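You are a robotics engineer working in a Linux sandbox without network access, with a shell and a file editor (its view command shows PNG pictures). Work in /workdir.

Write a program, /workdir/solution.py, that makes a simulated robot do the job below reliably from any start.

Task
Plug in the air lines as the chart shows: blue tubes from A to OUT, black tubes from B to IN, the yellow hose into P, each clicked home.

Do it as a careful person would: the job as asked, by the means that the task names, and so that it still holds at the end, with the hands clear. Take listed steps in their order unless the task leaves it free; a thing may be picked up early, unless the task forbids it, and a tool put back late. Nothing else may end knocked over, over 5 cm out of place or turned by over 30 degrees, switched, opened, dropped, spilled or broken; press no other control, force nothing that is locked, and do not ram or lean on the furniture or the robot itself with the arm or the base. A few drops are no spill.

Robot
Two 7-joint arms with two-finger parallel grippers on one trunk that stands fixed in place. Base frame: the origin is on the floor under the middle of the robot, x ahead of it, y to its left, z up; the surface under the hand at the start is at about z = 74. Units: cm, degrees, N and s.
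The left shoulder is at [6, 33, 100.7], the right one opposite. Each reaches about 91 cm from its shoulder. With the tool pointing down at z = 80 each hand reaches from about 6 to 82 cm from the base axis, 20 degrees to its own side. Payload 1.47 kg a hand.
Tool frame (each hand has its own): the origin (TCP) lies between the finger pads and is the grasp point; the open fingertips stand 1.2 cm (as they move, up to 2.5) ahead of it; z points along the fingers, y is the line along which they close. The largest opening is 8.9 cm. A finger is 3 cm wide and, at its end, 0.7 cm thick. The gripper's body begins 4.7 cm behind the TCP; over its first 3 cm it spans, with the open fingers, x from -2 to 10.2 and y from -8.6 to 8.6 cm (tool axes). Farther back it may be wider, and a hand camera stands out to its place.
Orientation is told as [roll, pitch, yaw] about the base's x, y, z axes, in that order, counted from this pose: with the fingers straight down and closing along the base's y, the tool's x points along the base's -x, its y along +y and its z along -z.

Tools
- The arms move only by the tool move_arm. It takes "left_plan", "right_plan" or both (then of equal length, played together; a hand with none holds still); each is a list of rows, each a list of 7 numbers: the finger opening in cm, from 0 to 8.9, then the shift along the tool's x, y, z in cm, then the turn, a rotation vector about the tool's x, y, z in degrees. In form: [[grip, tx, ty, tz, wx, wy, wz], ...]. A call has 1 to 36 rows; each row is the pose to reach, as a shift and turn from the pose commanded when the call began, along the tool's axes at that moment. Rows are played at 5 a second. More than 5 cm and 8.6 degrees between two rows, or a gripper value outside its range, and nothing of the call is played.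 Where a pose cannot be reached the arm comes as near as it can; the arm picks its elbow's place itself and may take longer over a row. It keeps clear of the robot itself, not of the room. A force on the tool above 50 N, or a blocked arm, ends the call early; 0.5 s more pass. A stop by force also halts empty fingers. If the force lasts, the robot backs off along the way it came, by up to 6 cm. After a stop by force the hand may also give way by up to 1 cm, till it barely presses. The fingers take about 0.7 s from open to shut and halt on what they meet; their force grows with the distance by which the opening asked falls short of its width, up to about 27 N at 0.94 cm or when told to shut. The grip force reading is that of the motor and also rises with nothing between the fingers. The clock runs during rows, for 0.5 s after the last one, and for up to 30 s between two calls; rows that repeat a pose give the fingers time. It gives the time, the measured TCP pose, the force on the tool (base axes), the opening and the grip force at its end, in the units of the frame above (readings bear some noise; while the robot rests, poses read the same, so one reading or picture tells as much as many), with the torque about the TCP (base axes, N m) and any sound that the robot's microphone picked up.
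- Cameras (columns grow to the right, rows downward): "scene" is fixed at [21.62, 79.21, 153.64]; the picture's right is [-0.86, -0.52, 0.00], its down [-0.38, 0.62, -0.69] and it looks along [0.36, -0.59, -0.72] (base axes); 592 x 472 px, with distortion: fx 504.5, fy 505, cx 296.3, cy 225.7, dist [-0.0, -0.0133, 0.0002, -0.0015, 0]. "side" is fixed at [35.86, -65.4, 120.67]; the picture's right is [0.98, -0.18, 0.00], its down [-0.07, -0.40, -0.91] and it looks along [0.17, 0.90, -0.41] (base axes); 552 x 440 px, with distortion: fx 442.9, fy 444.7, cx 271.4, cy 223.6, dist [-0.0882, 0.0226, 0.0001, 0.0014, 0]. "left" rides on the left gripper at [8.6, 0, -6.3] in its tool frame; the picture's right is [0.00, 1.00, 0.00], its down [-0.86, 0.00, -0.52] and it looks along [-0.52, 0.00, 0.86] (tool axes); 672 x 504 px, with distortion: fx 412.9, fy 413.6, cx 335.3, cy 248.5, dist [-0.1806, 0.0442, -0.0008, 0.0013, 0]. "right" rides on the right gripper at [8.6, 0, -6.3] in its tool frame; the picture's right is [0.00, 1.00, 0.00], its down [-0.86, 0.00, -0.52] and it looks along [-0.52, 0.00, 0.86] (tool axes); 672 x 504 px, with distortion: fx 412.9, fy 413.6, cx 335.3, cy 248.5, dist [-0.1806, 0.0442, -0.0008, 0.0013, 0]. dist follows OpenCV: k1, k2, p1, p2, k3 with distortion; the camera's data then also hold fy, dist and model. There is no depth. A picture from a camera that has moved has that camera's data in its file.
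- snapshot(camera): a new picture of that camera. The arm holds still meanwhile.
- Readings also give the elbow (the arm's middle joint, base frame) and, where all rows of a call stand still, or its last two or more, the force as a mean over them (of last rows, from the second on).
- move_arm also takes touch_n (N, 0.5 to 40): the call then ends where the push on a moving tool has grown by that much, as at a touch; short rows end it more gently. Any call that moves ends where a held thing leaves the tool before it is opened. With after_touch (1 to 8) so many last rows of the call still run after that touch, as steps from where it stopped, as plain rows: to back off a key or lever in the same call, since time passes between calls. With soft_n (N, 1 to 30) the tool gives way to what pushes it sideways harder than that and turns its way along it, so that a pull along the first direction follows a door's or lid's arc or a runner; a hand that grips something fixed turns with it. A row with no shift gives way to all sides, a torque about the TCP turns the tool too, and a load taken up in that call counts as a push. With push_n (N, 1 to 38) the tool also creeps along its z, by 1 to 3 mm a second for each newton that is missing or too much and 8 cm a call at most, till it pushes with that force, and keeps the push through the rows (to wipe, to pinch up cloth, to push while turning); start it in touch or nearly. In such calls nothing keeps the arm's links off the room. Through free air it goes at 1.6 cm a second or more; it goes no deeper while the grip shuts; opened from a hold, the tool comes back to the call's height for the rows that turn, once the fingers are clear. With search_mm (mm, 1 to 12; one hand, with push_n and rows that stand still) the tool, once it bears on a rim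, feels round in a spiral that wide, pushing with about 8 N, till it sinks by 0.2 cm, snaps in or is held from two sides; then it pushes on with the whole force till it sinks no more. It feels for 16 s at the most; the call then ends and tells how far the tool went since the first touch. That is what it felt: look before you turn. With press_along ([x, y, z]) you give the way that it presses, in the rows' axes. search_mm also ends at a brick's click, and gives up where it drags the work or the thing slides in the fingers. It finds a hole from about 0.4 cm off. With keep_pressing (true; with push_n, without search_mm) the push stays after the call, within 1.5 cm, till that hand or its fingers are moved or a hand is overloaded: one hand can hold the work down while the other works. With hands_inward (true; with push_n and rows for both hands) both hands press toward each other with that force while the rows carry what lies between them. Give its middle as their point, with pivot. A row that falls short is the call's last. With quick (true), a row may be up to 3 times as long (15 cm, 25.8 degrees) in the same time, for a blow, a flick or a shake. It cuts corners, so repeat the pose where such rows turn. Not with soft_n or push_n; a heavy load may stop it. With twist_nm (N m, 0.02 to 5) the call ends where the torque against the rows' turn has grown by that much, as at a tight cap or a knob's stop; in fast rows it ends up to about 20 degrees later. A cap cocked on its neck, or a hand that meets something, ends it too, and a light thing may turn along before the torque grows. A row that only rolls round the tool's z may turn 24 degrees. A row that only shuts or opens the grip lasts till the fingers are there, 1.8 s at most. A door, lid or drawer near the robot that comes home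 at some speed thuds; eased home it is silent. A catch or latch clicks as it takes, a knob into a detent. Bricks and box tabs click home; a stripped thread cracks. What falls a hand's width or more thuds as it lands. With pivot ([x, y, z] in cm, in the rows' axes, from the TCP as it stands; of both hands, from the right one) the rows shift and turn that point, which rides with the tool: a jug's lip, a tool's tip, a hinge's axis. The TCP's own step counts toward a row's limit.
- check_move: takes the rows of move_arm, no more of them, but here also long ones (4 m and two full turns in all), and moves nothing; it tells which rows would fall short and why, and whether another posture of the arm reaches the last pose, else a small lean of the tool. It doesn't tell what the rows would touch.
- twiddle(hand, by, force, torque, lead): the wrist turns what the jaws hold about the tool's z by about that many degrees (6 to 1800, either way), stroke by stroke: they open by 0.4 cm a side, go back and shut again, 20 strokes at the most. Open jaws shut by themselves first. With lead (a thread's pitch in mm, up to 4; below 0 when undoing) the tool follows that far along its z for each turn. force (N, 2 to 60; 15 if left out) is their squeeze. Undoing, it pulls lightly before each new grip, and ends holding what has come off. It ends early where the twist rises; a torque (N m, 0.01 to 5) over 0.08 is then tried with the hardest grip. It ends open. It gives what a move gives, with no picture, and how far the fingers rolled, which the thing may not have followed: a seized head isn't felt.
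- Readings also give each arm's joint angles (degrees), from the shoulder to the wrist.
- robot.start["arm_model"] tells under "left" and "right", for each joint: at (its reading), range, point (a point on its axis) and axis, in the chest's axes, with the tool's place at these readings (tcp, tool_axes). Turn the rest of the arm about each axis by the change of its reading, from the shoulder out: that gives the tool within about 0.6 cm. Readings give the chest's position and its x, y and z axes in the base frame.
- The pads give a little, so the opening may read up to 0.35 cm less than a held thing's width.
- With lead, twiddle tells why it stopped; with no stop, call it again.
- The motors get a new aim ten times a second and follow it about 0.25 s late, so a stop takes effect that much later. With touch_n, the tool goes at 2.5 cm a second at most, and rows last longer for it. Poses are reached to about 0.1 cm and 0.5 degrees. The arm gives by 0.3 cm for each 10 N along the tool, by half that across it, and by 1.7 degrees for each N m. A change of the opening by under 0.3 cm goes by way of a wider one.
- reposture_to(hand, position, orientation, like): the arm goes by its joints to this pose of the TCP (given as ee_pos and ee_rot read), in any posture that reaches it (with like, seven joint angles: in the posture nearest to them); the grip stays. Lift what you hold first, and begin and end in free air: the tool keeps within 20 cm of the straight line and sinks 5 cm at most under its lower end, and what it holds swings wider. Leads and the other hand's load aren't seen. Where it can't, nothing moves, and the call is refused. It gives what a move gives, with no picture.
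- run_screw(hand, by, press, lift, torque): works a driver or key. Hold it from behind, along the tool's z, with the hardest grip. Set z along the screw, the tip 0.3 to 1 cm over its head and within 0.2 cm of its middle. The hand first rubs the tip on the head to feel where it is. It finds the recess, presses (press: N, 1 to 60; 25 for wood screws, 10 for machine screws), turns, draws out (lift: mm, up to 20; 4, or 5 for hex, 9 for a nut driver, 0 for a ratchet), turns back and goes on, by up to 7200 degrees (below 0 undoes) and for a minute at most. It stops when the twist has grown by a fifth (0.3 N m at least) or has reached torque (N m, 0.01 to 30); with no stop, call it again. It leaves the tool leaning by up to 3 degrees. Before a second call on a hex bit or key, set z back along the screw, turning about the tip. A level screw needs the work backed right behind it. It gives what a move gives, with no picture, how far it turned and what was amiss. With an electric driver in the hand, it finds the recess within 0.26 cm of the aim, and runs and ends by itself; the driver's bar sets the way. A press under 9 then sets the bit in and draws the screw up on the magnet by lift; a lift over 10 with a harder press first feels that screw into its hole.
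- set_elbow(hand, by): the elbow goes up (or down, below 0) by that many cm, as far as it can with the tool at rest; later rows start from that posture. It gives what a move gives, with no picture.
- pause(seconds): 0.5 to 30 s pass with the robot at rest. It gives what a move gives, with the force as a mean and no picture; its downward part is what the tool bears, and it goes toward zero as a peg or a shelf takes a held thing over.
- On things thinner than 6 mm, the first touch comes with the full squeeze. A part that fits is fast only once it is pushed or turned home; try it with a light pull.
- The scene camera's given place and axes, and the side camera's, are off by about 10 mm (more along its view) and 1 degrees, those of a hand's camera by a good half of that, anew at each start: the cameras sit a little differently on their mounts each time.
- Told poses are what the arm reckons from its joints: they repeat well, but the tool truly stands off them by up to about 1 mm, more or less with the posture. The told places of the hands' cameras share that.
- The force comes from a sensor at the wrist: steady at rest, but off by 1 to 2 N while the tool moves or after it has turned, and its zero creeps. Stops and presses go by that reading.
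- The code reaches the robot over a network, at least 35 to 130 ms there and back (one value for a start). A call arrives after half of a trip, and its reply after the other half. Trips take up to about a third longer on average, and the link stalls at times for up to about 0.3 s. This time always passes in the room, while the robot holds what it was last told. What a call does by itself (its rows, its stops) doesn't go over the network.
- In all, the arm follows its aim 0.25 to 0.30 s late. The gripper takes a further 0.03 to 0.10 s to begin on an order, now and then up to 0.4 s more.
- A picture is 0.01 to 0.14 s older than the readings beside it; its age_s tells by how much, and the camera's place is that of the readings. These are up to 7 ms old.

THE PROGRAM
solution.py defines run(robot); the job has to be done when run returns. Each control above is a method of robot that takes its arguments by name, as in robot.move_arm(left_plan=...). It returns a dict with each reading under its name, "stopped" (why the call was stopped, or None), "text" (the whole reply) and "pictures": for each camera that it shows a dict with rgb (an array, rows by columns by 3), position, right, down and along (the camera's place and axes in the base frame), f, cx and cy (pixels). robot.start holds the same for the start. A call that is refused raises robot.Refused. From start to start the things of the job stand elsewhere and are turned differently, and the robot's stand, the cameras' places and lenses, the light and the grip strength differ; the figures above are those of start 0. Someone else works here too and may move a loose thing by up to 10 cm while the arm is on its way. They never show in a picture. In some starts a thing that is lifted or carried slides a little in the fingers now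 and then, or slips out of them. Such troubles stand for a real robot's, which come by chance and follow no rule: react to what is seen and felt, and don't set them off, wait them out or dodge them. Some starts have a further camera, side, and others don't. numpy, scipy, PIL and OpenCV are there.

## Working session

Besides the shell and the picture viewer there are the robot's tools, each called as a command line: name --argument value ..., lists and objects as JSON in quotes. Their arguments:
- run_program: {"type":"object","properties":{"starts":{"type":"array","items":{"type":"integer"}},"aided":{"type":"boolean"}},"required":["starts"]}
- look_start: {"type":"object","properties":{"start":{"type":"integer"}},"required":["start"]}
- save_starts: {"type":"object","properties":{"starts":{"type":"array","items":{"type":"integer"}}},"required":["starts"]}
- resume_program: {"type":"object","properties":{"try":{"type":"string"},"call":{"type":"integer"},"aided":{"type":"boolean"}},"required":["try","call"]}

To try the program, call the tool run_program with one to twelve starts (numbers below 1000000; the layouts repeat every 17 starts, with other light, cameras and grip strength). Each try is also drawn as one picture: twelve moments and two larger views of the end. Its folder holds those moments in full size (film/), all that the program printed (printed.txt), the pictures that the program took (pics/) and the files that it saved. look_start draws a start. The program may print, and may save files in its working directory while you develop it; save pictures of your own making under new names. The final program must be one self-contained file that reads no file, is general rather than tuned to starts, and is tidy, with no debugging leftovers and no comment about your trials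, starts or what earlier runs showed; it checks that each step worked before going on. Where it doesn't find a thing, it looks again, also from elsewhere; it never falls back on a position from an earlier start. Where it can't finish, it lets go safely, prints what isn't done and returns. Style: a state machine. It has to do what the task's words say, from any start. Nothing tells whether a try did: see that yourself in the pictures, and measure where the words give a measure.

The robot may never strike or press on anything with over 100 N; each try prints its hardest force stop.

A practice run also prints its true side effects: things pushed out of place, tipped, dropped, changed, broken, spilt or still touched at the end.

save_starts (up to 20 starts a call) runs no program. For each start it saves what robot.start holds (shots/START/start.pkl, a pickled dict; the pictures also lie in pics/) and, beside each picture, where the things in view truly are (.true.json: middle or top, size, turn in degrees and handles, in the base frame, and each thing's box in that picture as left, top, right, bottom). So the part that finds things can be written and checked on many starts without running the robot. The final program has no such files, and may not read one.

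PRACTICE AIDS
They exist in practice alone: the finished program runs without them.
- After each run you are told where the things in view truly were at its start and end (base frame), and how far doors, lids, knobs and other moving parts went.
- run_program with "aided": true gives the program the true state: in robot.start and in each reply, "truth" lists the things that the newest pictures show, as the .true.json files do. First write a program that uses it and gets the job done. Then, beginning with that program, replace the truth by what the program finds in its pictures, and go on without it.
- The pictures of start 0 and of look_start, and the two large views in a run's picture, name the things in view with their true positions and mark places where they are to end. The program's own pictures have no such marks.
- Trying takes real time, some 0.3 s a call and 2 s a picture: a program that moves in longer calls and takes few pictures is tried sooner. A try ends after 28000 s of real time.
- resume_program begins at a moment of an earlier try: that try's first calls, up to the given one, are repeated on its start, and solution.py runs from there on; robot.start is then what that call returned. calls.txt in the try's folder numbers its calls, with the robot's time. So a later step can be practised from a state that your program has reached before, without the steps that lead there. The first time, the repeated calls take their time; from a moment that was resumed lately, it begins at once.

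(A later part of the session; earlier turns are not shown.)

```bash
cd /workdir; cat src/c_hand.py src/d_plan.py
```

```text
# ---------------------------------------------------------------------------------------------
# Moving a hand

class Setback(Exception):
    """A step did not work; the job looks afresh and goes on."""


def pose_at(place, height, yaw, tilt=0.0, roll=0.0):
    """A hand's pose: its grip point, its yaw, and how far its fingers lean ahead and to the left."""
    return np.array([place[0], place[1], height, yaw, tilt, roll], float)


def tool_axes(pose):
    return Rotation.from_euler("ZXY", [pose[3], pose[5], -pose[4]], degrees=True).as_matrix() @ TOOL_DOWN


def tool_centre(pose):
    return pose[:3] - GRIP_POINT * tool_axes(pose)[:, 2]


def between(start, end, share):
    """A pose on the way from one to another; the lean changes evenly in the bench's axes."""
    pose = start + share * (end - start)
    lean = sum(weight * complex(*known[4:]) * np.exp(1j * np.radians(known[3] - pose[3]))
               for weight, known in ((1 - share, start), (share, end)))
    return np.r_[pose[:4], lean.real, lean.imag]


def at_height(pose, height):
    return np.r_[pose[:2], height, pose[3:]]


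def raised(pose, height):
    return at_height(pose, max(pose[2], height))


class Hand:
    """One arm with its gripper and camera, commanded in the bench frame."""

    def __init__(self, robot, side):
        self.robot, self.side = robot, side
        self.sign = 1 if side == "left" else -1
        self.reply = robot.start
        self.frame = Frame()
        self.camera_error = np.zeros(6)
        self.opening = WIDE_OPEN
        self.carrying = False
        self.clicked = False        # set by the sound of a latch

    def reading(self, name):
        return self.reply[f"{self.side}_{name}"]

    @property
    def pose(self):
        axes = self.frame.axes.T @ Rotation.from_euler("xyz", self.reading("ee_rot"), degrees=True).as_matrix()
        yaw, roll, pitch = Rotation.from_matrix(axes).as_euler("ZXY", degrees=True)
        grip = self.frame.from_base(self.reading("ee_pos")) - GRIP_POINT * axes[:, 2]
        roughly = self.bearing(grip) + self.sign * (self.reading("joint angles")[6] + 180.0)
        return np.r_[grip, roughly + wrap(yaw - roughly), -pitch, roll]

    @property
    def force(self):
        return np.array(self.reply.get(f"{self.side}_mean force", self.reading("force"))) @ self.frame.axes

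    @property
    def shoulder(self):
        return self.frame.from_base(SHOULDER * [1, self.sign, 1])

    def bearing(self, place):
        x, y = place[:2] - self.shoulder[:2]
        return np.degrees(np.arctan2(y, x))

    def unwrapped(self, place, yaw):
        """The yaw as the wrist reaches it; it turns only one way from the arm's own direction."""
        middle = self.bearing(place) + self.sign * 150.0
        return middle + wrap(yaw - middle)

    def strain(self, pose):
        """How far the arm must stretch, or its elbow swing out for the wrist: 0 is easy, 1 its limit."""
        axes = tool_axes(pose)
        span = (tool_centre(pose) - WRIST_LENGTH * axes[:, 2] - self.shoulder) @ axes
        spare = UPPER_ARM + FOREARM - np.hypot(span[2], np.hypot(span[0], span[1]) - WRIST_OFFSET)
        far, length = np.linalg.norm(span), FOREARM + WRIST_OFFSET
        swing = np.arccos(np.clip((length ** 2 + far ** 2 - UPPER_ARM ** 2) / (2 * length * far), -1, 0.99))
        up = axes[2] - span * (span @ axes[2]) / far ** 2
        forearm = np.cos(swing) * span / far - np.sin(swing) * up / np.linalg.norm(up)
        roughly = self.sign * (pose[3] - self.bearing(pose))
        natural, most = (roughly + wrap(-self.sign * np.degrees(np.arctan2(way[1], -way[0])) - roughly)
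                         for way in (forearm, span))
        most = max(most + np.degrees(swing), natural + 1.0)
        return max((6.0 - spare) / 4.5, (13.0 - natural) / (most - natural), (natural - 315.0) / 20.0, 0.0)

    def leaning(self, place, height, yaw, tilts=range(-40, 41, 5)):
        """That pose, leaning by as little as brings it within easy reach."""
        leans = sorted(itertools.product(tilts, range(-40, 41, 5)), key=lambda lean: np.hypot(*lean))
        poses = [pose_at(place, height, yaw, *lean) for lean in leans if np.hypot(*lean) <= 40]
        easy = next((pose for pose in poses if self.strain(pose) < 0.55), None)
        return min(poses, key=self.strain) if easy is None else easy

    def play(self, rows, **options):
        """Play rows; returns why they were stopped, if they were."""
        plan = [[float(value) for value in (self.opening, *row)] for row in rows]
        self.reply = self.robot.move_arm(**{f"{self.side}_plan": plan}, **options)
        sounds = str(self.reply.get("heard", ""))
        self.clicked |= "snap" in sounds
        if self.carrying and self.reading("gripper_width") < 0.25:
            self.carrying = False
            raise Setback(f"the {self.side} hand lost its hold")
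        if "pop" in sounds:
            raise Setback("a plug was heard to come out")
        return self.reply["stopped"]

    def move(self, *targets, step=4.0, gently=False, may_unwind=True):
        """Go through the poses.  Gentle moves are shaped so that a hanging tube does not swing."""
        poses, last = [], self.pose
        for target in targets:
            change = target - last
            count = int(np.ceil(max(np.linalg.norm(change[:3]) / step, np.linalg.norm(change[3:]) / 7.0, 1)))
            poses += [between(last, target, (i + 1) / count) for i in range(count)]
            last = target
        while poses:
            start = self.pose
            count = min(len(poses), 30)
            while np.abs(poses[count - 1][3:] - start[3:]).sum() > 170:
                count -= 1
            part, poses = np.array(poses[:count]), poses[count:]
            if gently:
                padded = np.vstack([[start] * (SWING_ROWS - 1), part, [part[-1]] * (SWING_ROWS - 1)])
                part = np.array([padded[i:i + SWING_ROWS].mean(0) for i in range(count + SWING_ROWS - 1)])
            axes, centre = tool_axes(start), tool_centre(start)
            stopped = self.play([[*(tool_centre(pose) - centre) @ axes,
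                                  *Rotation.from_matrix(axes.T @ tool_axes(pose)).as_rotvec(degrees=True)]
                                 for pose in part])
            if stopped:
                raise Setback(f"the {self.side} arm was stopped: {stopped}")
            misses = part - self.pose
            if np.linalg.norm(misses[-1, :3]) > 1.5 or np.linalg.norm(misses[-1, 3:]) > 6.0:
                if not (may_unwind and self.unwind()):
                    raise Setback(f"the {self.side} arm fell short")
                rest = part[np.linalg.norm(misses, axis=1).argmin():]
                return self.move(*rest, *poses, step=step, gently=gently, may_unwind=False)

    def shift(self, vector, step=1.0, hold=0, **options):
        """Shift the tool by a vector in the bench's axes; returns why it stopped, if it did."""
        count = int(np.clip(np.ceil(np.linalg.norm(vector) / step), 1, 30))
        local = np.asarray(vector, float) @ tool_axes(self.pose)
        return self.play([[*(local * min((i + 1) / count, 1)), 0, 0, 0] for i in range(count + hold)], **options)

    def push(self, **options):
        """Press toward the ports with the force that a plug needs."""
        self.shift([0, 0, 0], push_n=22.0, press_along=tool_axes(self.pose)[0].tolist(), **options)

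    def grip(self, opening):
        self.opening, self.carrying = opening, False
        self.shift([0, 0, 0], hold=2)

    def travel(self, target):
        """Go to a pose with empty fingers, passing above everything on the bench."""
        self.move(raised(self.pose, TRAVEL_HEIGHT), raised(target, TRAVEL_HEIGHT), target)
        self.unwind()

    def park(self):
        place = self.frame.from_base(PARKING * [1, self.sign, 1])
        if np.linalg.norm(self.pose[:3] - place) > 3.0:
            self.travel(pose_at(place, place[2], self.sign * 70.0 - self.frame.yaw))

    def unwind(self):
        """Give a twisted arm its natural posture again if there is room; returns whether it did."""
        pose = self.pose
        front, right, left, _, top = np.array(BLOCKS).T
        gaps = np.maximum([front - pose[0], np.maximum(right - pose[1], pose[1] - left), pose[2] - top], 0.0)
        if abs(self.reading("joint angles")[2]) < 30.0 or min(pose[2], *np.linalg.norm(gaps, axis=0)) < 22.0:
            return False
        bearing = self.bearing(pose)
        like = np.array([-self.sign * (bearing + self.frame.yaw), 0.0, 0.0, 110.0, 0.0, 80.0,
                         np.clip(self.sign * (pose[3] - bearing) - 180.0, -170.0, 170.0)])
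        try:
            self.reply = self.robot.reposture_to(hand=self.side, position=self.reading("ee_pos"),
                                                 orientation=self.reading("ee_rot"), like=like.tolist())
        except self.robot.Refused:
            return False
        return True

    def picture(self):
        return self.robot.snapshot(camera=self.side)["pictures"][self.side]

    def view(self):
        return View(self.picture(), self.camera_error, self.frame)

    def face_ports(self, y, distance, yaw, tilt, roll=0.0):
        """Aim the camera at that point of the row of ports; y, yaw and roll count toward the hand's own side."""
        pose = pose_at((0, 0), 0, self.sign * yaw, tilt, self.sign * roll)
        sight = [0, 0, GRIP_POINT] - CAMERA_MOUNT - distance * np.array([-0.43, 0.0, 0.9])
        pose[:3] = [0.0, self.sign * y, PORT_HEIGHT] + tool_axes(pose) @ sight
        self.opening = WIDE_OPEN
        self.travel(pose)

    def map_table(self, middle, half_size):
        view = self.view()
        axes, half_gap = tool_axes(self.pose), self.reading("gripper_width") / 2
        eye = (view.centre - tool_centre(self.pose)) @ axes

        def visible(points):
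            rays = points - view.centre
            seen = np.linalg.norm(rays[..., :2], axis=-1) < -1.25 * rays[..., 2]
            rays = rays @ axes
            for face in (1.7, 0.0, -1.7):
                hit = eye + rays * ((face - eye[0]) / np.minimum(rays[..., :1], -1e-6))
                aside, behind = np.abs(hit[..., 1]) - half_gap, FINGERTIP + 0.3 - hit[..., 2]
                seen &= (behind < 0) | (aside < -0.4) | (aside > 1.4 + 0.6 * behind)
            return seen

        return TableMap(view, visible, middle, np.array(half_size, float))


# ---------------------------------------------------------------------------------------------
# Choosing grips and places

def hand_outline():
    """Points on the narrowly opened hand, in tool axes from the grip point."""
    linkage = [(2.0, 0.0), (2.5, 1.0), (2.5, 2.5), (2.5, 4.0), (3.3, 4.7), (4.4, 5.45), (5.5, 6.2),
               (6.5, 6.9), (6.5, 7.6), (5.9, 9.0)]
    points = [(x, side * y, up) for y, up in linkage for x in (-1.7, 0, 1.7) for side in (-1, 1)]
    points += itertools.product((-2.9, 0, 3.4), np.linspace(-5.4, 5.4, 5), (7.2, 9.0, 12.0))
    points += itertools.product((7.5, 11.0), (-2.5, 0, 2.5), (8.8, 11.0))
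    return np.array(points) * [1, 1, -1] + [0, 0, AXIS_HEIGHT]


HAND_OUTLINE = hand_outline()


def clear_of_bench(pose, filled_ports, margin=0.35):
    """Whether the hand can come down along its fingers to that pose without meeting the bench."""
    boxes = np.array(BLOCKS + [(-7.0 if port in filled_ports else 0.0, y - 1.1, y + 1.1, 4.7, 6.9)
                               for port, y in PORT_Y.items()])
    outline = np.concatenate([HAND_OUTLINE - [0, 0, back] for back in np.arange(0.0, 8.0, 1.5)])
    x, y, z = (pose[:3] + outline @ tool_axes(pose).T).T[..., None]
    front, right, left, bottom, top = boxes.T
    return not ((x > front - margin) & (y > right - margin) & (y < left + margin)
                & (z > bottom - margin) & (z < top + margin)).any()


def backed_off(pose, distance):
    return np.r_[pose[:3] - distance * tool_axes(pose)[:, 2], pose[3:]]


def finger_prints(place, yaw, opening):
    """The middle lines of the two fingertips on the table."""
    return np.array([place + ahead * heading(yaw) + side * (opening / 2 + 0.35) * heading(yaw + 90)
                     for ahead in np.linspace(-1.5, 1.5, 7) for side in (-1, 1)])


@dataclass(frozen=True, eq=False)
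class Grip:
    """A way to hold a plug.  Only a true grip, upright and on the body, is fit for plugging in.

    A parting grip is for a crowded plug: the fingers come down shut beyond its stem, open to push
    the neighbours aside, and slide back along it.
    """
    hand: Hand
    plug: Plug
    ahead: float = BODY_GRIP
    turn: float = 0.0
    roll: float = 0.0
    parting: bool = False

    @property
    def opening(self):
        return 0.0 if self.parting else NARROW_OPEN

    def pose(self, plug=None):
        """The hand's pose with a fingertip on the table, for this plug or one that lies elsewhere."""
        plug = plug or self.plug
        place = plug.at(self.ahead)
        pose = pose_at(place, AXIS_HEIGHT, self.hand.unwrapped(place, plug.yaw + self.turn), 0.0, self.roll)
        roll = np.radians(abs(self.roll))
        return backed_off(pose, (2.0 * np.sin(roll) - AXIS_HEIGHT * (1 - np.cos(roll))) / np.cos(roll))

    def entry(self):
        """The pose in which the fingers come down."""
        return self.pose() + np.r_[self.parting * PARTING_SLIDE * heading(self.plug.yaw), np.zeros(4)]

    def strain(self, plug=None):
        pose = self.pose(plug)
        return max(self.hand.strain(pose), self.hand.strain(backed_off(pose, HOVER_HEIGHT)))

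    def possible(self, filled_ports, plug=None):
        if self.parting and not (self.hand.strain(self.entry()) < 0.95 and clear_of_bench(self.entry(), filled_ports)):
            return False
        return self.strain(plug) < 0.95 and clear_of_bench(self.pose(plug), filled_ports)

    def room(self, survey):
        place = self.plug.at(self.ahead + self.parting * PARTING_SLIDE)
        return survey.room(finger_prints(place, self.plug.yaw, self.opening))


def port_pose(hand, port):
    """The pose that lines a held plug up in front of the port, or None if it is out of reach."""
    home = hand.leaning((PORT_HOME, PORT_Y[port]), PORT_HEIGHT, 0.0, tilts=[0])
    return np.r_[PORT_APPROACH, home[1:]] if hand.strain(home) < 0.7 else None


def loop_spans(filled_ports):
    """The y of the right and the left end of each finished loop."""
    return [np.sort([PORT_Y[port] for port in line.ports]) for line in LINES
            if len(line.ports) == 2 and filled_ports.issuperset(line.ports)]


def under_loop(plug, filled_ports):
    """Whether the plug lies where a finished line may hang over it."""
    return plug.neck[0] > LOOP_FRONT and any(right - 3.0 < plug.neck[1] < left + 3.0
                                             for right, left in loop_spans(filled_ports))


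def free_spot(survey, plug, wish, allowed):
    """Where to lay a plug: near the wished-for neck and yaw, with room for the fingers, across no other tube."""
    others, options = survey.without(plug), []
    for offset in itertools.product(np.arange(-12.0, 12.1, 1.5), repeat=2):
        spot = replace(plug, neck=wish[:2] + offset, yaw=wish[2])
        if TABLE_FRONT + 5 < spot.neck[0] and abs(spot.neck[1]) < TABLE_SIDE - 16:
            room = others.room([spot.at(ahead) for ahead in (-1.0, 1.0, 3.0)])
            crosses = plug.colour != "yellow" and others.room(np.linspace(plug.neck, spot.neck, 40)) < 0.5
            options.append((np.linalg.norm(offset) - 5.0 * min(room, 4.5) + 12.0 * crosses, spot))
    return next((spot for _, spot in sorted(options, key=lambda option: option[0]) if allowed(spot)), None)


def lifting_path(hand, filled_ports):
    """Poses that peel a held tube off the table, or draw it out from under the loops that lie across it."""
    place, yaw = hand.pose[:2], hand.pose[3]
    top = place - 26.0 * heading(yaw)
    side = np.sign(heading(yaw)[1])
    for span in loop_spans(filled_ports):
        far, near = np.sort(side * span - side * place[1])
        if far < 0.0 and near > -TUBE_LENGTH - 8.0:
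            top[1] = side * max(side * top[1], side * place[1] + min(near + 19.0, 12.0))
    top = np.clip(top, (-22.0, -12.0), (-14.0, 52.0))
    shares = (0.0, 0.8, 1.0, 1.0) if side * (top[1] - place[1]) > 0 else (0.0, 0.15, 0.55, 1.0)
    return [hand.leaning(place + share * (top - place), height, yaw)
            for share, height in zip(shares, (3.0, 15.0, 32.0, HANG_HEIGHT))]


def hanging_pose(hand, landing, port):
    """The pose from which the free end of a held tube comes down on the landing place."""
    towards = np.degrees(np.arctan2(PORT_Y[port] - landing[1], PORT_APPROACH - landing[0]))
    yaw = max(towards, hand.bearing(landing) - 15.0, 0.0)
    pose = pose_at(landing, HANG_HEIGHT, yaw)
    for _ in range(3):
        pose = hand.leaning(landing + [LANDING_SKID, 0.0] - HANG_OFFSET * tool_axes(pose)[:2, 0], HANG_HEIGHT, yaw)
    return pose


def landing_place(survey, hand, line):
    """Where the free end should come down while the held end goes to the line's first port."""
    first, last = line.ports
    anchor = np.array([PORT_APPROACH, PORT_Y[first]])
    side = np.sign(PORT_Y[last] - PORT_Y[first])
    options = []
    for distance, angle in itertools.product((32.0, 35.0), range(55, 76, 5)):
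        landing = anchor + distance * heading(180.0 - side * angle)
        room = survey.room([anchor + reach * heading(180.0 - side * (angle - skid))
                            for reach in (31.0, 34.0) for skid in (0.0, 5.0)])
        twin = min([np.linalg.norm(plug.neck - landing) for plug in survey.of_colour(line.colour)] + [10.0])
        strain = max(hand.strain(hanging_pose(hand, landing, first)), 0.65)
        options.append((min(room, 7.0) + 0.2 * twin + 0.15 * distance
                        - 0.25 * abs(landing[0] - TABLE_FRONT / 2) - 15.0 * strain, landing))
    return max(options, key=lambda option: option[0])[1]
```

```bash
cd /workdir; cat src/e_job.py
```

```text
# ---------------------------------------------------------------------------------------------
# The job

class State(Enum):
    FIND_BENCH = auto()
    CALIBRATE = auto()
    INSPECT = auto()
    SURVEY = auto()
    CHOOSE = auto()
    PICK = auto()
    PUT_DOWN = auto()
    LAY_OUT = auto()
    CARRY = auto()
    INSERT = auto()
    RECOVER = auto()
    FINISH = auto()
    DONE = auto()


class Job:
    """The state machine: each state is a method that returns the next state."""

    MAX_STEPS = 260
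    MAX_SETBACKS = 20

    def __init__(self, robot):
        self.robot = robot
        self.left, self.right = Hand(robot, "left"), Hand(robot, "right")
        self.hands = (self.left, self.right)
        self.hand = self.left       # the one at work; the other is parked
        self.calibrated = False
        self.filled = set()         # ports whose plugs have clicked home
        self.table = None           # the newest Survey
        self.looks = 0              # surveys in a row that showed nothing to take
        self.grip = None            # how the plug in hand is held
        self.grip_depth = 0.0       # how far its axis lies ahead of the grip point
        self.spot = None            # where it is to be laid down, unless it goes to a port
        self.free_ends = {}         # for each half-plugged line, where its other end should lie
        self.bystanders = []        # plugs that may belong to the other tube of the colour in work
        self.tried = []             # grips that failed or only shifted a plug
        self.setbacks = 0

    def run(self):
        state, steps = State.FIND_BENCH, 0
        while state is not State.DONE:
            steps += 1
            if state is State.SURVEY and steps > self.MAX_STEPS:
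                state = State.FINISH
            try:
                state = getattr(self, state.name.lower())()
            except (Setback, self.robot.Refused) as trouble:
                print(f"{state.name.lower()}: {trouble}")
                self.setbacks += 1
                state = State.RECOVER if self.setbacks <= self.MAX_SETBACKS + 3 else State.DONE
        missing = [port for port in PORT_Y if port not in self.filled]
        print(f"Not plugged in: {', '.join(missing)}." if missing else "All air lines are plugged in.")

    def use(self, hand):
        if hand is not self.hand:
            self.hand.park()
        self.hand = hand
        return hand

    def set_bench(self, bench):
        for hand in self.hands:
            hand.frame = bench

    @property
    def line(self):
        return next((line for line in LINES if not self.filled.issuperset(line.ports)), None)

    @property
    def port(self):
        return next(port for port in self.line.ports if port not in self.filled)

    @property
    def anchor(self):
        """The port that already holds the other end of the line in work, if one does."""
        return next((port for port in self.line.ports if port in self.filled), None)

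    @property
    def loose(self):
        """Whether the line in work is a tube that is not plugged in at either end."""
        return len(self.line.ports) == 2 and self.anchor is None

    def tethered(self, plug):
        return self.anchor is not None and plug.colour == self.line.colour

    # --- Finding the bench

    def find_bench(self):
        """Find the row of ports in the first pictures, or else search the table for it."""
        pictures = [self.robot.start["pictures"][hand.side] for hand in self.hands]
        bench = None if self.setbacks else guess_bench(pictures)
        self.set_bench(Frame((0.0, 0.0, NOMINAL_TABLE_Z)))
        self.right.park()
        for x in np.roll([40.0, 30.0, 47.0], self.setbacks):
            pictures = []
            for y in (25.0, 5.0, 40.0, -10.0):
                if bench is None:
                    self.use(self.left).travel(self.left.leaning((x, y), 28.0, 0.0, tilts=[15]))
                    pictures.append(self.left.picture())
                    bench = guess_bench(pictures)
        if bench is None:
            print("The ports were not found.")
            return State.FINISH
        self.set_bench(bench)
        return State.CALIBRATE

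    def calibrate(self):
        """Picture the ports from several sides, to fix the bench and the cameras' mounting."""
        shots = []
        for hand, middle in ((self.right, 16.0), (self.left, 10.0)):
            for aside, *aim in ((2, 29, 0, 8, 0), (-1, 27, -8, 32, 0), (4, 27, 35, 20, 0), (-6, 24, 10, 15, -18)):
                self.use(hand).face_ports(middle + aside, *aim)
                shots.append((hand.side, hand.picture()))
        bench, errors = self.left.frame, {hand.side: hand.camera_error for hand in self.hands}
        for _ in range(2):
            bench, errors, good = adjust_bundle(shots, bench, errors)
        if min(good.values()) < 3:
            raise Setback("the pictures of the ports do not agree")
        self.set_bench(bench)
        for hand in self.hands:
            hand.camera_error = errors[hand.side]
        self.calibrated = True
        return State.SURVEY

    # --- Looking and choosing

    def inspect(self):
        """Look at the ports, in case a plug has come out again."""
        for hand in sorted(self.hands, key=lambda hand: hand is not self.hand):
            self.use(hand).face_ports(17.0, 27.0, 8.0, 32.0)
            self.strike_off(empty_ports(hand.view()))
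        return State.SURVEY if self.line else State.FINISH

    def strike_off(self, ports):
        """Put these ports back on the list of those to be filled."""
        for line in LINES:
            for port in self.filled & ports & set(line.ports):
                print(f"The plug has come out of port {port}.")
                self.filled.remove(port)
                self.free_ends[line] = np.array([-14.0, PORT_Y[port]])
                self.looks = 1

    def look_from(self, hand, eye, height, yaw):
        self.use(hand).opening = WIDE_OPEN
        hand.travel(hand.leaning(eye + CAMERA_MOUNT[0] * heading(yaw), height, yaw))
        return hand.map_table((-16.5, eye[1] + 15.0 * heading(yaw)[1]), (23.5, 33.0))

    def survey(self):
        """Look where a tube's free end was laid and at the whole table, each time from more sides."""
        if self.line is None:
            return State.INSPECT
        maps, views = [], []
        if self.anchor:
            hand = self.right if PORT_Y[self.port] < 0 else self.left
            yaw = hand.sign * 90.0
            maps.append(self.look_from(hand, self.free_ends[self.line] - 11.0 * heading(yaw), 24.0, yaw))
        if self.looks or not self.anchor or self.port == "pusher OUT":
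            views += [(-34.0, -22.0, 35.0, 0.0), (-34.0, 6.0, 35.0, 0.0), (-17.0, 27.0, 31.0, 90.0)]
        if self.looks:
            views += [(-17.0, 40.0, 24.0, 90.0), (-2.0, 20.0, 28.0, 180.0), (-17.0, -20.0, 28.0, 90.0)]
        nudge = np.array([-2.0, -5.0]) * max(self.looks - 1, 0)
        maps += [self.look_from(self.left, nudge + (x, y), height, yaw) for x, y, height, yaw in views]
        for table in maps:
            self.strike_off(empty_ports(table.view))
        self.table = Survey(maps, self.filled)
        return State.CHOOSE

    def choose(self):
        """Choose the next plug and the grip on it, or one that has to be shifted first."""
        self.spot = None
        if self.tidy_up():
            return State.PICK
        plugs = self.free_plug() if self.anchor else self.table.of_colour(self.line.colour)
        hands = [hand for hand in ([self.left] if self.loose else self.hands) if port_pose(hand, self.port) is not None]
        grips = [Grip(hand, plug, parting=parting) for hand in hands for plug in plugs for parting in (False, True)]
        grips = [grip for grip in grips
                 if self.repeats(grip) < 2 and grip.possible(self.filled) and grip.room(self.table) > 0.55]
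        if grips:
            # A plug near the table's end goes first, or another tube might drag it over the edge.
            self.grip = min(grips, key=lambda grip: (
                self.repeats(grip) + 0.8 * grip.parting + abs(grip.pose()[3]) / 100 - grip.plug.score
                + 2.0 * grip.strain() + abs(port_pose(grip.hand, self.port)[5]) / 20
                + under_loop(grip.plug, self.filled) - max(grip.plug.neck[1] - 40.0, 0.0) / 8))
            return State.PICK
        if self.plan_shift(plugs, self.open_place, hands):
            return State.PICK
        self.looks += 1
        if self.looks <= 3:
            return State.SURVEY
        print(f"No {self.line.colour} plug can be taken for port {self.port}.")
        return State.FINISH

    def free_plug(self):
        """The other plug of the half-plugged line, as a list of one or none."""
        def astray(plug):
            return np.linalg.norm(plug.at(3.0) - self.free_ends[self.line])

        plugs = [plug for plug in self.table.of_colour(self.line.colour)
                 if self.slack(plug) > -3.0 and not any(plug.near(other, 1.5, 15) for other in self.bystanders)]
        return [plug for plug in sorted(plugs, key=astray)[:1] if self.looks or astray(plug) < 11.0]

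    def slack(self, plug):
        """How much tube is to spare if this is the free plug of a half-plugged line."""
        if not self.tethered(plug):
            return np.inf
        return TUBE_LENGTH - np.linalg.norm(plug.neck - [SEATED_NECK, PORT_Y[self.anchor]])

    def in_the_way(self, plug):
        """Whether a plug that is needed later lies where the next loops will hang."""
        if plug.neck[0] < LOOP_FRONT:
            return False
        if plug.colour == "yellow":
            return self.loose and "2B" not in self.filled
        return (plug.colour == "black" and 20 < plug.yaw < 160 and plug.neck[1] < 37.0
                and self.line.colour == "blue" and (self.loose or self.port == "pusher OUT"))

    def tidy_up(self):
        """Plan to move such a plug: the hose's to the front, a black tube's lengthways to the left."""
        yellow, black = ([plug for plug in self.table.of_colour(colour) if self.in_the_way(plug)]
                         for colour in ("yellow", "black"))
        return (any(self.plan_shift(yellow, lambda _: np.array([-27.0, -29.0, yaw]), self.hands) for yaw in (55, 35))
                or self.plan_shift(black, lambda plug: np.array([min(plug.neck[0], -8.0), 40.0, 90.0]), [self.left]))

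    def repeats(self, grip):
        return sum((grip.ahead, grip.parting) == (other.ahead, other.parting) and grip.plug.near(other.plug, 4.0, 60)
                   for other in self.tried)

    def open_place(self, plug):
        """A neck and yaw away from the bench; a plug that keeps springing back is also drawn out lengthways."""
        x, y = plug.at(6.0 * min(sum(plug.near(other.plug, 5.0, 60) for other in self.tried), 2))
        return np.array([min(x, -11.0), y, plug.yaw])

    def plan_shift(self, plugs, wish, takers):
        """Plan to lay one of the plugs where one of the takers can get a true grip on it."""
        def cost(grip):
            return (4.0 * max(0.7 - grip.room(self.table), 0) + abs(grip.roll) / 12 + grip.turn / 400
                    + 1.2 * (grip.ahead != BODY_GRIP) + 1.4 * grip.parting + 1.5 * self.repeats(grip)
                    + 0.3 * (grip.hand is not self.hand) + grip.strain() + 2.0 * under_loop(grip.plug, self.filled))

        ways = [dict(ahead=TUBE_GRIP), dict(parting=True)] + [dict(roll=roll) for roll in (0, 8, -8, 16, -16, 24, -24)]
        grips = [Grip(hand, plug, turn=turn, **way)
                 for hand in self.hands for plug in plugs for turn in (0, 180) for way in ways]
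        for grip in sorted(grips, key=cost):
            if self.repeats(grip) >= 3 or not grip.possible(self.filled):
                continue
            spot = free_spot(self.table, grip.plug, wish(grip.plug), lambda spot: (
                self.slack(spot) > 5.0 and not spot.near(grip.plug, 4.0, 180) and not self.in_the_way(spot)
                and grip.possible(self.filled, spot) and abs(grip.pose(spot)[3] - grip.pose()[3]) < 180
                and any(Grip(hand, spot).possible(self.filled) for hand in takers)))
            if spot is not None:
                self.grip, self.spot = grip, spot
                return True
        return False

    # --- Handling a plug

    def pick(self):
        """Look again from close by, reach down and grip."""
        hand = self.use(self.grip.hand)
        self.tried.append(self.grip)
        hand.opening = NARROW_OPEN
        hand.travel(backed_off(self.grip.pose(), HOVER_HEIGHT))
        plug = self.grip.plug
        if not hand.map_table(plug.at(1.0), (9.0, 9.0)).shows(plug):
            raise Setback(f"the {plug.colour} plug does not show where it was seen")
        self.looks = 0
        self.reach_down()
        hand.grip(0.0)
        width = hand.reading("gripper_width")
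        self.grip_depth = hand.pose[2] - PLUG_RADIUS[plug.colour]
        if width < 0.3:
            raise Setback(f"the fingers closed without the {plug.colour} plug")
        hand.carrying = True
        if self.spot is not None:
            return State.PUT_DOWN
        if self.grip_depth > 0.3 or abs(width + 0.1 - 2 * PLUG_RADIUS[plug.colour]) > 0.25:
            raise Setback(f"the grip on the {plug.colour} plug is not true")
        return State.LAY_OUT if self.loose else State.CARRY

    def reach_down(self):
        """Bring the fingers down on both sides of the plug till one of them meets the table."""
        hand, pose, entry = self.hand, self.grip.pose(), self.grip.entry()
        hand.opening = self.grip.opening
        hand.move(backed_off(entry, 2.5), step=2.5)
        hand.move(backed_off(entry, 1.0), step=0.75)
        if self.grip.parting:
            if hand.shift([0, 0, -0.7], step=0.25, touch_n=3.0):
                raise Setback("the fingers found no room beyond the plug")
            hand.grip(NARROW_OPEN + 0.6)
            hand.move(backed_off(pose, 0.3), step=0.8)
        hand.shift((hand.pose[2] - pose[2] + 0.6) * tool_axes(pose)[:, 2], step=0.16, touch_n=3.0)

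    def put_down(self):
        hand, goal = self.hand, self.grip.pose(self.spot)
        hand.move(backed_off(hand.pose, 3.0), backed_off(goal, 3.0), backed_off(goal, 1.0), step=2.0)
        self.let_go()
        return State.SURVEY

    def let_go(self):
        """Lower the held plug till it touches, open the fingers and draw them back."""
        hand = self.hand
        hand.shift([0, 0, 0.2 - hand.pose[2]], step=0.15, touch_n=3.0)
        hand.grip(HALF_OPEN)
        if self.tethered(self.grip.plug):
            self.free_ends[self.line] = hand.pose[:2]
        hand.move(backed_off(hand.pose, HOVER_HEIGHT), step=2.5)

    def lay_out(self):
        """Lift the tube till it hangs free, set its far end down in the open, and lay it to the port."""
        hand = self.hand
        goal = port_pose(hand, self.port)
        landing = self.free_ends[self.line] = landing_place(self.table, hand, self.line)
        alike = self.table.of_colour(self.line.colour)
        self.bystanders = [plug for plug in alike if plug is not self.grip.plug] if len(alike) > 2 else []
        hand.move(*lifting_path(hand, self.filled), step=3.0, gently=True)
        above = hanging_pose(hand, landing, self.port)
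        hand.move(above, step=3.0, gently=True)
        hand.shift([0, 0, 0], hold=2 * SWING_ROWS)
        # Once the end has stopped swinging, the hand comes down in an arc about it so that it does not skid.
        hand.move(*(at_height(between(above, goal, share), height)
                    for share, height in ((0.0, 42.0), (0.4, 35.0), (0.8, 24.0), (0.95, 16.0))),
                  raised(goal, 10.0) - [1.5, 0, 0, 0, 0, 0], step=2.2, gently=True)
        return State.INSERT

    def carry(self):
        hand = self.hand
        start, goal = hand.pose, port_pose(hand, self.port)
        hand.move(raised(start, 5.0), raised((start + goal) / 2, 12.0) - [3.0, 0, 0, 0, 0, 0],
                  raised(goal, 10.0) - [1.5, 0, 0, 0, 0, 0], step=2.5, gently=True)
        return State.INSERT

    def insert(self):
        """Feel the stem into the port, push it home, and let go once it has clicked and holds."""
        hand = self.hand
        goal = backed_off(port_pose(hand, self.port), self.grip_depth)
        for search_mm in (5, 8):
            hand.move(goal - [0.5, 0, 0, 0, 0, 0], step=1.5)
            hand.move(goal, goal, goal)
            unloaded, hand.clicked = hand.force[0], False
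            hand.push(hold=2, search_mm=search_mm)
            if not hand.clicked and hand.pose[0] > PORT_APPROACH + 1.2:
                # A plug that sits askew in the fingers jams; with its stem in the port it is levered straight.
                hand.shift((goal - hand.pose)[:3] * [0, 1.5, 1.5], step=0.2)
                hand.push(hold=10)
            if self.holds(unloaded):
                break
        else:
            raise Setback(f"the plug did not click into port {self.port}")
        self.filled.add(self.port)
        self.tried = []
        hand.grip(NARROW_OPEN + 0.1)
        hand.move(backed_off(hand.pose, 3.0) - [0.3, 0, 0, 0, 0, 0],
                  backed_off(hand.pose, 11.0) - [5.0, 0, 0, 0, 0, 0], step=2.5)
        return State.SURVEY

    def holds(self, unloaded):
        """Pull till the plug resists or is out.  Without a click it must resist more than a jam can."""
        hand = self.hand
        for _ in range(10):
            hand.shift([-0.35, 0, 0], hold=2)
            pull = hand.force[0] - unloaded
            if pull > (5.0 if hand.clicked else 25.0):
                hand.shift([pull / ARM_STIFFNESS, 0, 0], step=0.35)
                return True
            if hand.pose[0] < PORT_APPROACH:
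                break
        return False

    # --- Ending a step that failed, and ending the job

    def recover(self):
        """Lay down what is held, get clear of the table and start afresh with a thorough look."""
        hand = self.hand
        for step in (self.lay_aside, self.bring_down, self.let_go):
            if hand.carrying:
                with suppress(Setback):
                    step()
        hand.grip(max(hand.opening, NARROW_OPEN))
        with suppress(Setback):
            hand.move(backed_off(hand.pose, np.clip(TRAVEL_HEIGHT - hand.pose[2], 0.0, 8.0)))
        with suppress(Setback):
            place = hand.frame.from_base(RESTING * [1, hand.sign, 1])
            hand.travel(pose_at(place, place[2], hand.sign * 45.0))
        if self.setbacks > self.MAX_SETBACKS:
            return State.FINISH
        if not self.calibrated:
            return State.FIND_BENCH
        self.looks = max(self.looks, 1)
        return State.INSPECT if self.filled else State.SURVEY

    def lay_aside(self):
        """Lay a hanging tube out along the table again."""
        hand, pose = self.hand, self.hand.pose
        if pose[2] > TRAVEL_HEIGHT:
            path = ((11.0, HANG_HEIGHT), (11.0, 43.0), (21.0, 38.0), (31.0, 28.0), (39.0, 16.0), (42.0, 6.0))
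            hand.move(hand.leaning(pose[:2], HANG_HEIGHT, pose[3]),
                      *(hand.leaning((-23.0, y), height, 90.0) for y, height in path), step=2.2, gently=True)

    def bring_down(self):
        """Take the held plug to a free spot just over the table."""
        hand, pose = self.hand, self.hand.pose
        wish = np.array([np.clip(pose[0], -24.0, -15.0), pose[1], pose[3]])
        spot = free_spot(self.table, self.grip.plug, wish,
                         lambda spot: self.slack(spot) > 5.0 and Grip(hand, spot).possible(self.filled))
        goal = hand.leaning(wish[:2] if spot is None else spot.at(BODY_GRIP), 2.0, pose[3])
        hand.move(np.r_[min(pose[0], -7.0), pose[1], max(pose[2], 4.0), pose[3:]], raised(goal, 4.0), goal, step=2.0)

    def finish(self):
        for hand in self.hands:
            hand.park()
        return State.DONE


def run(robot):
    Job(robot).run()
```

```bash
cd /workdir; python3 sh.py 043_start125 | head -120; cat sh.py; cat src/dev.py src/dev_run.py
```

```text
== FIND_BENCH  # 0 == CALIBRATE  # 1 bench [64.9  10.01 74.03] 0.05 [array([ 0.1 ,  0.31, -1.01, -0.42,  0.02,  0.29]), array([-0.26,  0.14, -0.27,  0.05, -0.6 ,  0.84])]
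== SURVEY  # 21 seen [('blue', [-25.7, -6.2], -99, 0.91), ('blue', [-15.3, 25.3], 123, 0.87), ('blue', [-1.0, -16.0], -82, 0.87), ('black', [-18.3, 23.8], 86, 0.85), ('black', [-25.0, -20.3], -98, 0.85), ('black', [-7.3, 30.4], 87, 0.84), ('yellow', [-2.6, -23.7], 0, 0.83), ('black', [-8.1, -14.1], -84, 0.8), ('blue', [-16.1, 37.4], 76, 0.77)]
== CHOOSE  # 28 grip right ('yellow', [-2.6, -23.7], 0, 0.83) 1.05 0 0  room 1.0 strain 0.0 -> ('yellow', [-28.9, -27.4], 55, 0.83) depth 0.0
== PICK  # 28 grip right ('yellow', [-2.6, -23.7], 0, 0.83) 1.05 0 0  room 1.0 strain 0.0 -> ('yellow', [-28.9, -27.4], 55, 0.83) depth -0.09
== PUT_DOWN  # 36 == SURVEY  # 40 seen [('blue', [-1.1, -16.0], -86, 0.91), ('blue', [-25.7, -6.2], -99, 0.9), ('black', [-8.0, -14.2], -86, 0.87), ('blue', [-15.2, 25.2], 123, 0.87), ('black', [-25.0, -20.4], -98, 0.82), ('yellow', [-28.7, -26.7], 72, 0.81), ('black', [-7.3, 30.4], 87, 0.8), ('black', [-18.2, 23.8], 86, 0.79), ('blue', [-16.1, 37.3], 76, 0.77)]
== CHOOSE  # 49 grip left ('black', [-7.3, 30.4], 87, 0.8) 1.05 0 0  room 0.97 strain 0.0 -> ('black', [-8.0, 42.0], 90, 0.8) depth -0.09
== PICK  # 49 grip left ('black', [-7.3, 30.4], 87, 0.8) 1.05 0 0  room 0.97 strain 0.0 -> ('black', [-8.0, 42.0], 90, 0.8) depth -0.04
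== PUT_DOWN  # 55 == SURVEY  # 59 seen [('blue', [-0.9, -16.1], -84, 0.92), ('blue', [-25.7, -6.2], -99, 0.91), ('black', [-8.1, -2.5], -90, 0.88), ('blue', [-15.3, 25.2], 123, 0.88), ('black', [-25.1, -20.4], -99, 0.82), ('black', [-18.2, 23.8], 86, 0.81), ('yellow', [-28.7, -26.7], 72, 0.81), ('blue', [-16.1, 37.3], 76, 0.73), ('black', [-8.1, 42.0], 90, 0.64)]
== CHOOSE  # 65 grip left ('black', [-18.2, 23.8], 86, 0.81) 1.05 0 0  room 0.26 strain 0.0 -> ('black', [-12.4, 49.4], 90, 0.81) depth -0.04
== PICK  # 65 grip left ('black', [-18.2, 23.8], 86, 0.81) 1.05 0 0  room 0.26 strain 0.0 -> ('black', [-12.4, 49.4], 90, 0.81) depth 0.55
== PUT_DOWN  # 71 == SURVEY  # 75 seen [('blue', [-1.0, -15.9], -84, 0.9), ('black', [-8.0, -2.5], -90, 0.85), ('blue', [-25.6, -6.1], -99, 0.85), ('yellow', [-28.8, -26.7], 74, 0.79), ('blue', [-16.1, 37.4], 76, 0.77), ('black', [-20.2, 5.5], -102, 0.76), ('black', [-8.1, 41.9], 90, 0.67), ('black', [-12.9, 49.5], 84, 0.63)]
== CHOOSE  # 81 grip left ('blue', [-16.1, 37.4], 76, 0.77) 1.05 0.0 0.0 PART room 0.7 strain 0.0 -> 2A depth 0.55
== PICK  # 81 grip left ('blue', [-16.1, 37.4], 76, 0.77) 1.05 0.0 0.0 PART room 0.7 strain 0.0 -> 2A depth -0.0
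== LAY_OUT  # 90 landing [-20.  -37.5]
== INSERT  # 95 == SURVEY  # 102 seen [('blue', [-11.9, -38.3], -50, 0.67), ('yellow', [-29.2, -26.7], 81, 0.57)]
== CHOOSE  # 105 grip right ('blue', [-11.9, -38.3], -50, 0.67) 1.05 0.0 0.0  room 1.13 strain 0.0 -> lifter OUT depth -0.0
== PICK  # 105 grip right ('blue', [-11.9, -38.3], -50, 0.67) 1.05 0.0 0.0  room 1.13 strain 0.0 -> lifter OUT depth 0.05
== CARRY  # 111 == INSERT  # 113 == SURVEY  # 120 seen [('blue', [-0.9, -16.1], -84, 0.9), ('black', [-8.0, -2.4], -90, 0.88), ('yellow', [-28.7, -26.7], 74, 0.82), ('black', [-20.3, 5.5], -104, 0.78), ('black', [-8.1, 41.8], 90, 0.66), ('black', [-11.7, 49.2], 86, 0.58)]
== CHOOSE  # 128 grip right ('blue', [-0.9, -16.1], -84, 0.9) 1.05 0 24  room 1.08 strain 0.0 -> ('blue', [-12.3, -14.6], -84, 0.9) depth 0.05
== PICK  # 128 grip right ('blue', [-0.9, -16.1], -84, 0.9) 1.05 0 24  room 1.08 strain 0.0 -> ('blue', [-12.3, -14.6], -84, 0.9) depth 0.75
== PUT_DOWN  # 136 !! Setback('the right hand lost its hold')
== RECOVER  # 137 == INSPECT  # 140 == SURVEY  # 146 seen [('blue', [-1.4, -16.2], -84, 0.95), ('black', [-8.0, -2.5], -90, 0.87), ('black', [-8.1, 42.2], 90, 0.86), ('black', [-20.2, 5.6], -100, 0.81), ('yellow', [-28.8, -26.8], 74, 0.81), ('black', [-11.8, 49.3], 87, 0.7)]
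== CHOOSE  # 161 grip left ('blue', [-1.4, -16.2], -84, 0.95) 1.05 0 16  room 1.11 strain 0.28 -> ('blue', [-6.3, -16.2], -84, 0.95) depth 0.75
== PICK  # 161 grip left ('blue', [-1.4, -16.2], -84, 0.95) 1.05 0 16  room 1.11 strain 0.28 -> ('blue', [-6.3, -16.2], -84, 0.95) depth 0.42
== PUT_DOWN  # 168 == SURVEY  # 172 seen [('black', [-7.9, -2.6], -87, 0.9), ('blue', [-6.7, -16.3], -94, 0.88), ('yellow', [-28.8, -26.7], 74, 0.8), ('black', [-20.2, 5.6], -100, 0.76), ('black', [-8.1, 42.1], 90, 0.68), ('black', [-11.7, 49.2], 86, 0.57)]
== CHOOSE  # 179 grip left ('blue', [-6.7, -16.3], -94, 0.88) 1.05 0.0 0.0  room 1.15 strain 0.0 -> 1A depth 0.42
== PICK  # 179 grip left ('blue', [-6.7, -16.3], -94, 0.88) 1.05 0.0 0.0  room 1.15 strain 0.0 -> 1A depth -0.05
== LAY_OUT  # 186 landing [-22.4  31.2]
== INSERT  # 193 == SURVEY  # 200 seen [('black', [-10.7, 23.8], 84, 0.82), ('black', [-20.2, 5.7], -104, 0.81), ('yellow', [-28.8, -26.7], 75, 0.8), ('blue', [-23.4, 34.7], 81, 0.7), ('black', [-11.6, 49.2], 87, 0.6)]
== CHOOSE  # 209 grip left ('black', [-10.7, 23.8], 84, 0.82) 1.05 0 0  room 0.62 strain 0.0 -> ('black', [-6.4, 42.0], 90, 0.82) depth -0.05
== PICK  # 209 grip left ('black', [-10.7, 23.8], 84, 0.82) 1.05 0 0  room 0.62 strain 0.0 -> ('black', [-6.4, 42.0], 90, 0.82) depth -0.03
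== PUT_DOWN  # 215 == SURVEY  # 219 seen [('black', [-11.0, -2.4], -99, 0.9), ('black', [-19.6, 5.5], -105, 0.83), ('yellow', [-28.7, -26.7], 72, 0.8), ('black', [-6.6, 41.8], 90, 0.71), ('blue', [-23.4, 34.8], 82, 0.69), ('black', [-11.1, 49.1], 84, 0.63)]
== CHOOSE  # 227 grip left ('blue', [-23.4, 34.8], 82, 0.69) 1.05 0.0 0.0  room 1.15 strain 0.0 -> pusher OUT depth -0.03
== PICK  # 227 grip left ('blue', [-23.4, 34.8], 82, 0.69) 1.05 0.0 0.0  room 1.15 strain 0.0 -> pusher OUT depth -0.0
== CARRY  # 233 == INSERT  # 235 == SURVEY  # 242 seen [('black', [-11.0, -2.2], -99, 0.89), ('black', [-19.6, 5.5], -105, 0.83), ('yellow', [-28.7, -26.6], 72, 0.81), ('black', [-6.5, 41.8], 90, 0.68), ('black', [-10.9, 49.1], 84, 0.62)]
== CHOOSE  # 249 grip left ('black', [-10.9, 49.1], 84, 0.62) 1.05 0.0 0.0  room 1.15 strain 0.0 -> 2B depth -0.0
== PICK  # 249 grip left ('black', [-10.9, 49.1], 84, 0.62) 1.05 0.0 0.0  room 1.15 strain 0.0 -> 2B depth -0.02
== LAY_OUT  # 255 landing [-18.8 -36.7]
== INSERT  # 260 == SURVEY  # 267 seen [('black', [-20.2, -34.3], -74, 0.73), ('yellow', [-28.9, -26.6], 70, 0.64)]
== CHOOSE  # 270 grip right ('black', [-20.2, -34.3], -74, 0.73) 1.05 0.0 0.0  room 0.88 strain 0.0 -> lifter IN depth -0.02
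== PICK  # 270 grip right ('black', [-20.2, -34.3], -74, 0.73) 1.05 0.0 0.0  room 0.88 strain 0.0 -> lifter IN depth 0.01
== CARRY  # 276 == INSERT  # 278 == SURVEY  # 285 seen [('black', [-10.8, -2.5], -100, 0.89), ('yellow', [-28.8, -26.7], 74, 0.81), ('black', [-6.6, 41.8], 90, 0.73)]
== CHOOSE  # 293 grip left ('black', [-6.6, 41.8], 90, 0.73) 1.05 0.0 0.0  room 1.15 strain 0.0 -> 1B depth 0.01
== PICK  # 293 grip left ('black', [-6.6, 41.8], 90, 0.73) 1.05 0.0 0.0  room 1.15 strain 0.0 -> 1B depth -0.03
== LAY_OUT  # 299 landing [-21.5  40.1]
== INSERT  # 304 == SURVEY  # 311 seen [('black', [-21.8, 39.6], 78, 0.67)]
== CHOOSE  # 314 grip left ('black', [-21.8, 39.6], 78, 0.67) 1.05 0.0 0.0  room 1.13 strain 0.0 -> pusher IN depth -0.03
== PICK  # 314 grip left ('black', [-21.8, 39.6], 78, 0.67) 1.05 0.0 0.0  room 1.13 strain 0.0 -> pusher IN depth -0.02
== CARRY  # 320 == INSERT  # 322 == SURVEY  # 329 seen [('yellow', [-28.8, -26.7], 74, 0.8)]
== CHOOSE  # 336 grip left ('yellow', [-28.8, -26.7], 74, 0.8) 1.05 0.0 0.0  room 1.14 strain 0.0 -> P depth -0.02
== PICK  # 336 grip left ('yellow', [-28.8, -26.7], 74, 0.8) 1.05 0.0 0.0  room 1.14 strain 0.0 -> P depth -0.13
== CARRY  # 342 == INSERT  # 344 == SURVEY  # 351 == INSPECT  # 351 == FINISH  # 356 import sys,re,glob,ast
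# condensed view of a dev.txt: python3 sh.py RUN [from] [to] [-t]
args=[a for a in sys.argv[1:] if not a.startswith('-')]
f=sorted(glob.glob(f'runs/{args[0]}*/dev.txt'),key=len)[0]
lo=int(args[1]) if len(args)>1 else 0; hi=int(args[2]) if len(args)>2 else 10**9
n=0; last=None; O=None
for l in open(f):
    l=l.rstrip()
    m=re.match(r'\s+#(\d+) ',l)
    if m: n=int(m.group(1))
    if l.startswith('bench'): O=[float(v) for v in l.split('[')[1].split(']')[0].split()]
    if not lo<=n<=hi: continue
    if ' snap ' in l and m:
        T=ast.literal_eval(l[l.index('['):])
        if '-t' in sys.argv and O:
            S=[f"{t[0]}({t[1][0]-O[0]:.0f},{t[1][1]-O[1]:.0f},{t[1][2]-74:.1f}|{t[2]},{t[3]})" for t in T]
            d=[s for s in S if not last or s not in last]
            print(l[:l.index('[')],' '.join(d)); last=S
        continue
    if m and '-m' not in sys.argv:
        if 'thud' in l: print('  thud at',n)
        continue
    if m: l=re.sub(r'real=\d+ ','',l); l=re.sub(r'; the commanded pose[^{]*','',l); l=re.sub(r'stopped in row \d+ \(\w+ hand\): ','',l); print(l[:230]); continue
    if l.startswith('=='): print(l.split('[')[0],'#',n,end=' ' if '-m' not in sys.argv and '-t' not in sys.argv else '\n'); continue
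    print(l)
# ---- development wrapper: logs every call
import pickle as _pk, time as _tm
class _Log:
    def __init__(s,robot):
        s.r=robot; s.start=robot.start; s.Refused=robot.Refused; s.n=0; s.f=open('log.pkl','wb'); s.t=_tm.time(); s.meta={}; s.last=robot.start
    def __getattr__(s,name):
        def call(**kw):
            rep=getattr(s.r,name)(**kw); s.n+=1
            if name=='snapshot':
                _pk.dump((s.n,kw['camera'],{**s.last,**rep},dict(s.meta)),s.f); s.f.flush()
                T=[(t['name'][:3],t['centre'],int((t['yaw']+270)%360-180),t['tilt']) for t in rep.get('truth',[]) if 'plug' in t['name']]
                s.say(f"  #{s.n} snap {kw['camera']}",T)
            else:
                for h in ('left','right'):
                    if h+'_plan' in kw or kw.get('hand')==h:
                        if name=='check_move': s.say(f'  #{s.n} check',h,rep['text'][:300]); continue
                        s.last={k:rep[k] for k in rep if k!='truth'}
                        s.say(f"  #{s.n} t={rep['time_s']} real={_tm.time()-s.t:.0f} {h[0]} n={len(kw.get(h+'_plan',[]))}",rep[h+'_ee_pos'],rep[h+'_ee_rot'],'F',rep.get(h+'_mean force',rep[h+'_force']),'w',rep[h+'_gripper_width'],rep[h+'_finger_force'],'q',[round(a) for a in rep[h+'_joint angles']],(rep['stopped'] or '')[:150],{k:rep[k] for k in rep if k not in s.start and 'mean' not in k and 'allow' not in k and k!='truth'} or '')
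            return rep
        return call
    def say(s,*a):
        with open('dev.txt','a') as f: print(*a,file=f)

def run(robot):
    log=_Log(robot); job=Job(log); _watch(job,log); job.run()
def _watch(job,log):
    def wrapstate(name):
        f=getattr(job,name)
        def g():
            log.say('==',name.upper(),sorted(job.filled)); 
            try: r=f()
            except Exception as e:
                log.say('!!',repr(e)); raise
            o=job.left.frame.origin
            if name=='calibrate':
                log.meta=dict(origin=o,yaw=job.left.frame.yaw,errors={h.side:h.camera_error for h in job.hands})
                log.say('bench',o.round(2),round(job.left.frame.yaw,2),[np.r_[h.camera_error[:3],np.degrees(h.camera_error[3:])].round(2) for h in job.hands])
                if DEV_INSPECT:
                    for h in (job.left,job.right):
                        job.use(h).face_ports(17.0,27.0,8.0,32.0); log.say('empty',h.side,sorted(empty_ports(h.view())))
            P=lambda p:(p.colour,p.at(1.95).round(1).tolist(),round(p.yaw),round(p.score,2))
            if name=='survey' and job.table and r==State.CHOOSE: log.say('seen',[P(p) for p in job.table.plugs])
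            if name in('choose','pick') and r not in (State.SURVEY,State.FINISH) and job.grip:
                k=job.grip; log.say('grip',k.hand.side,P(k.plug),k.ahead,k.turn,k.roll,'PART' if k.parting else '','room',round(k.room(job.table),2),'strain',round(k.strain(),2),'->',job.port if job.spot is None else P(job.spot),'depth',round(job.grip_depth,2))
            if name=='lay_out': log.say('landing',job.free_ends[job.line].round(1))
            if name in('lay_out','carry') and DEV_PICS: job.hand.picture()
            return r
        setattr(job,name,g)
    for s in State:
        if s is not State.DONE: wrapstate(s.name.lower())
DEV_PICS=True
DEV_INSPECT=False
```

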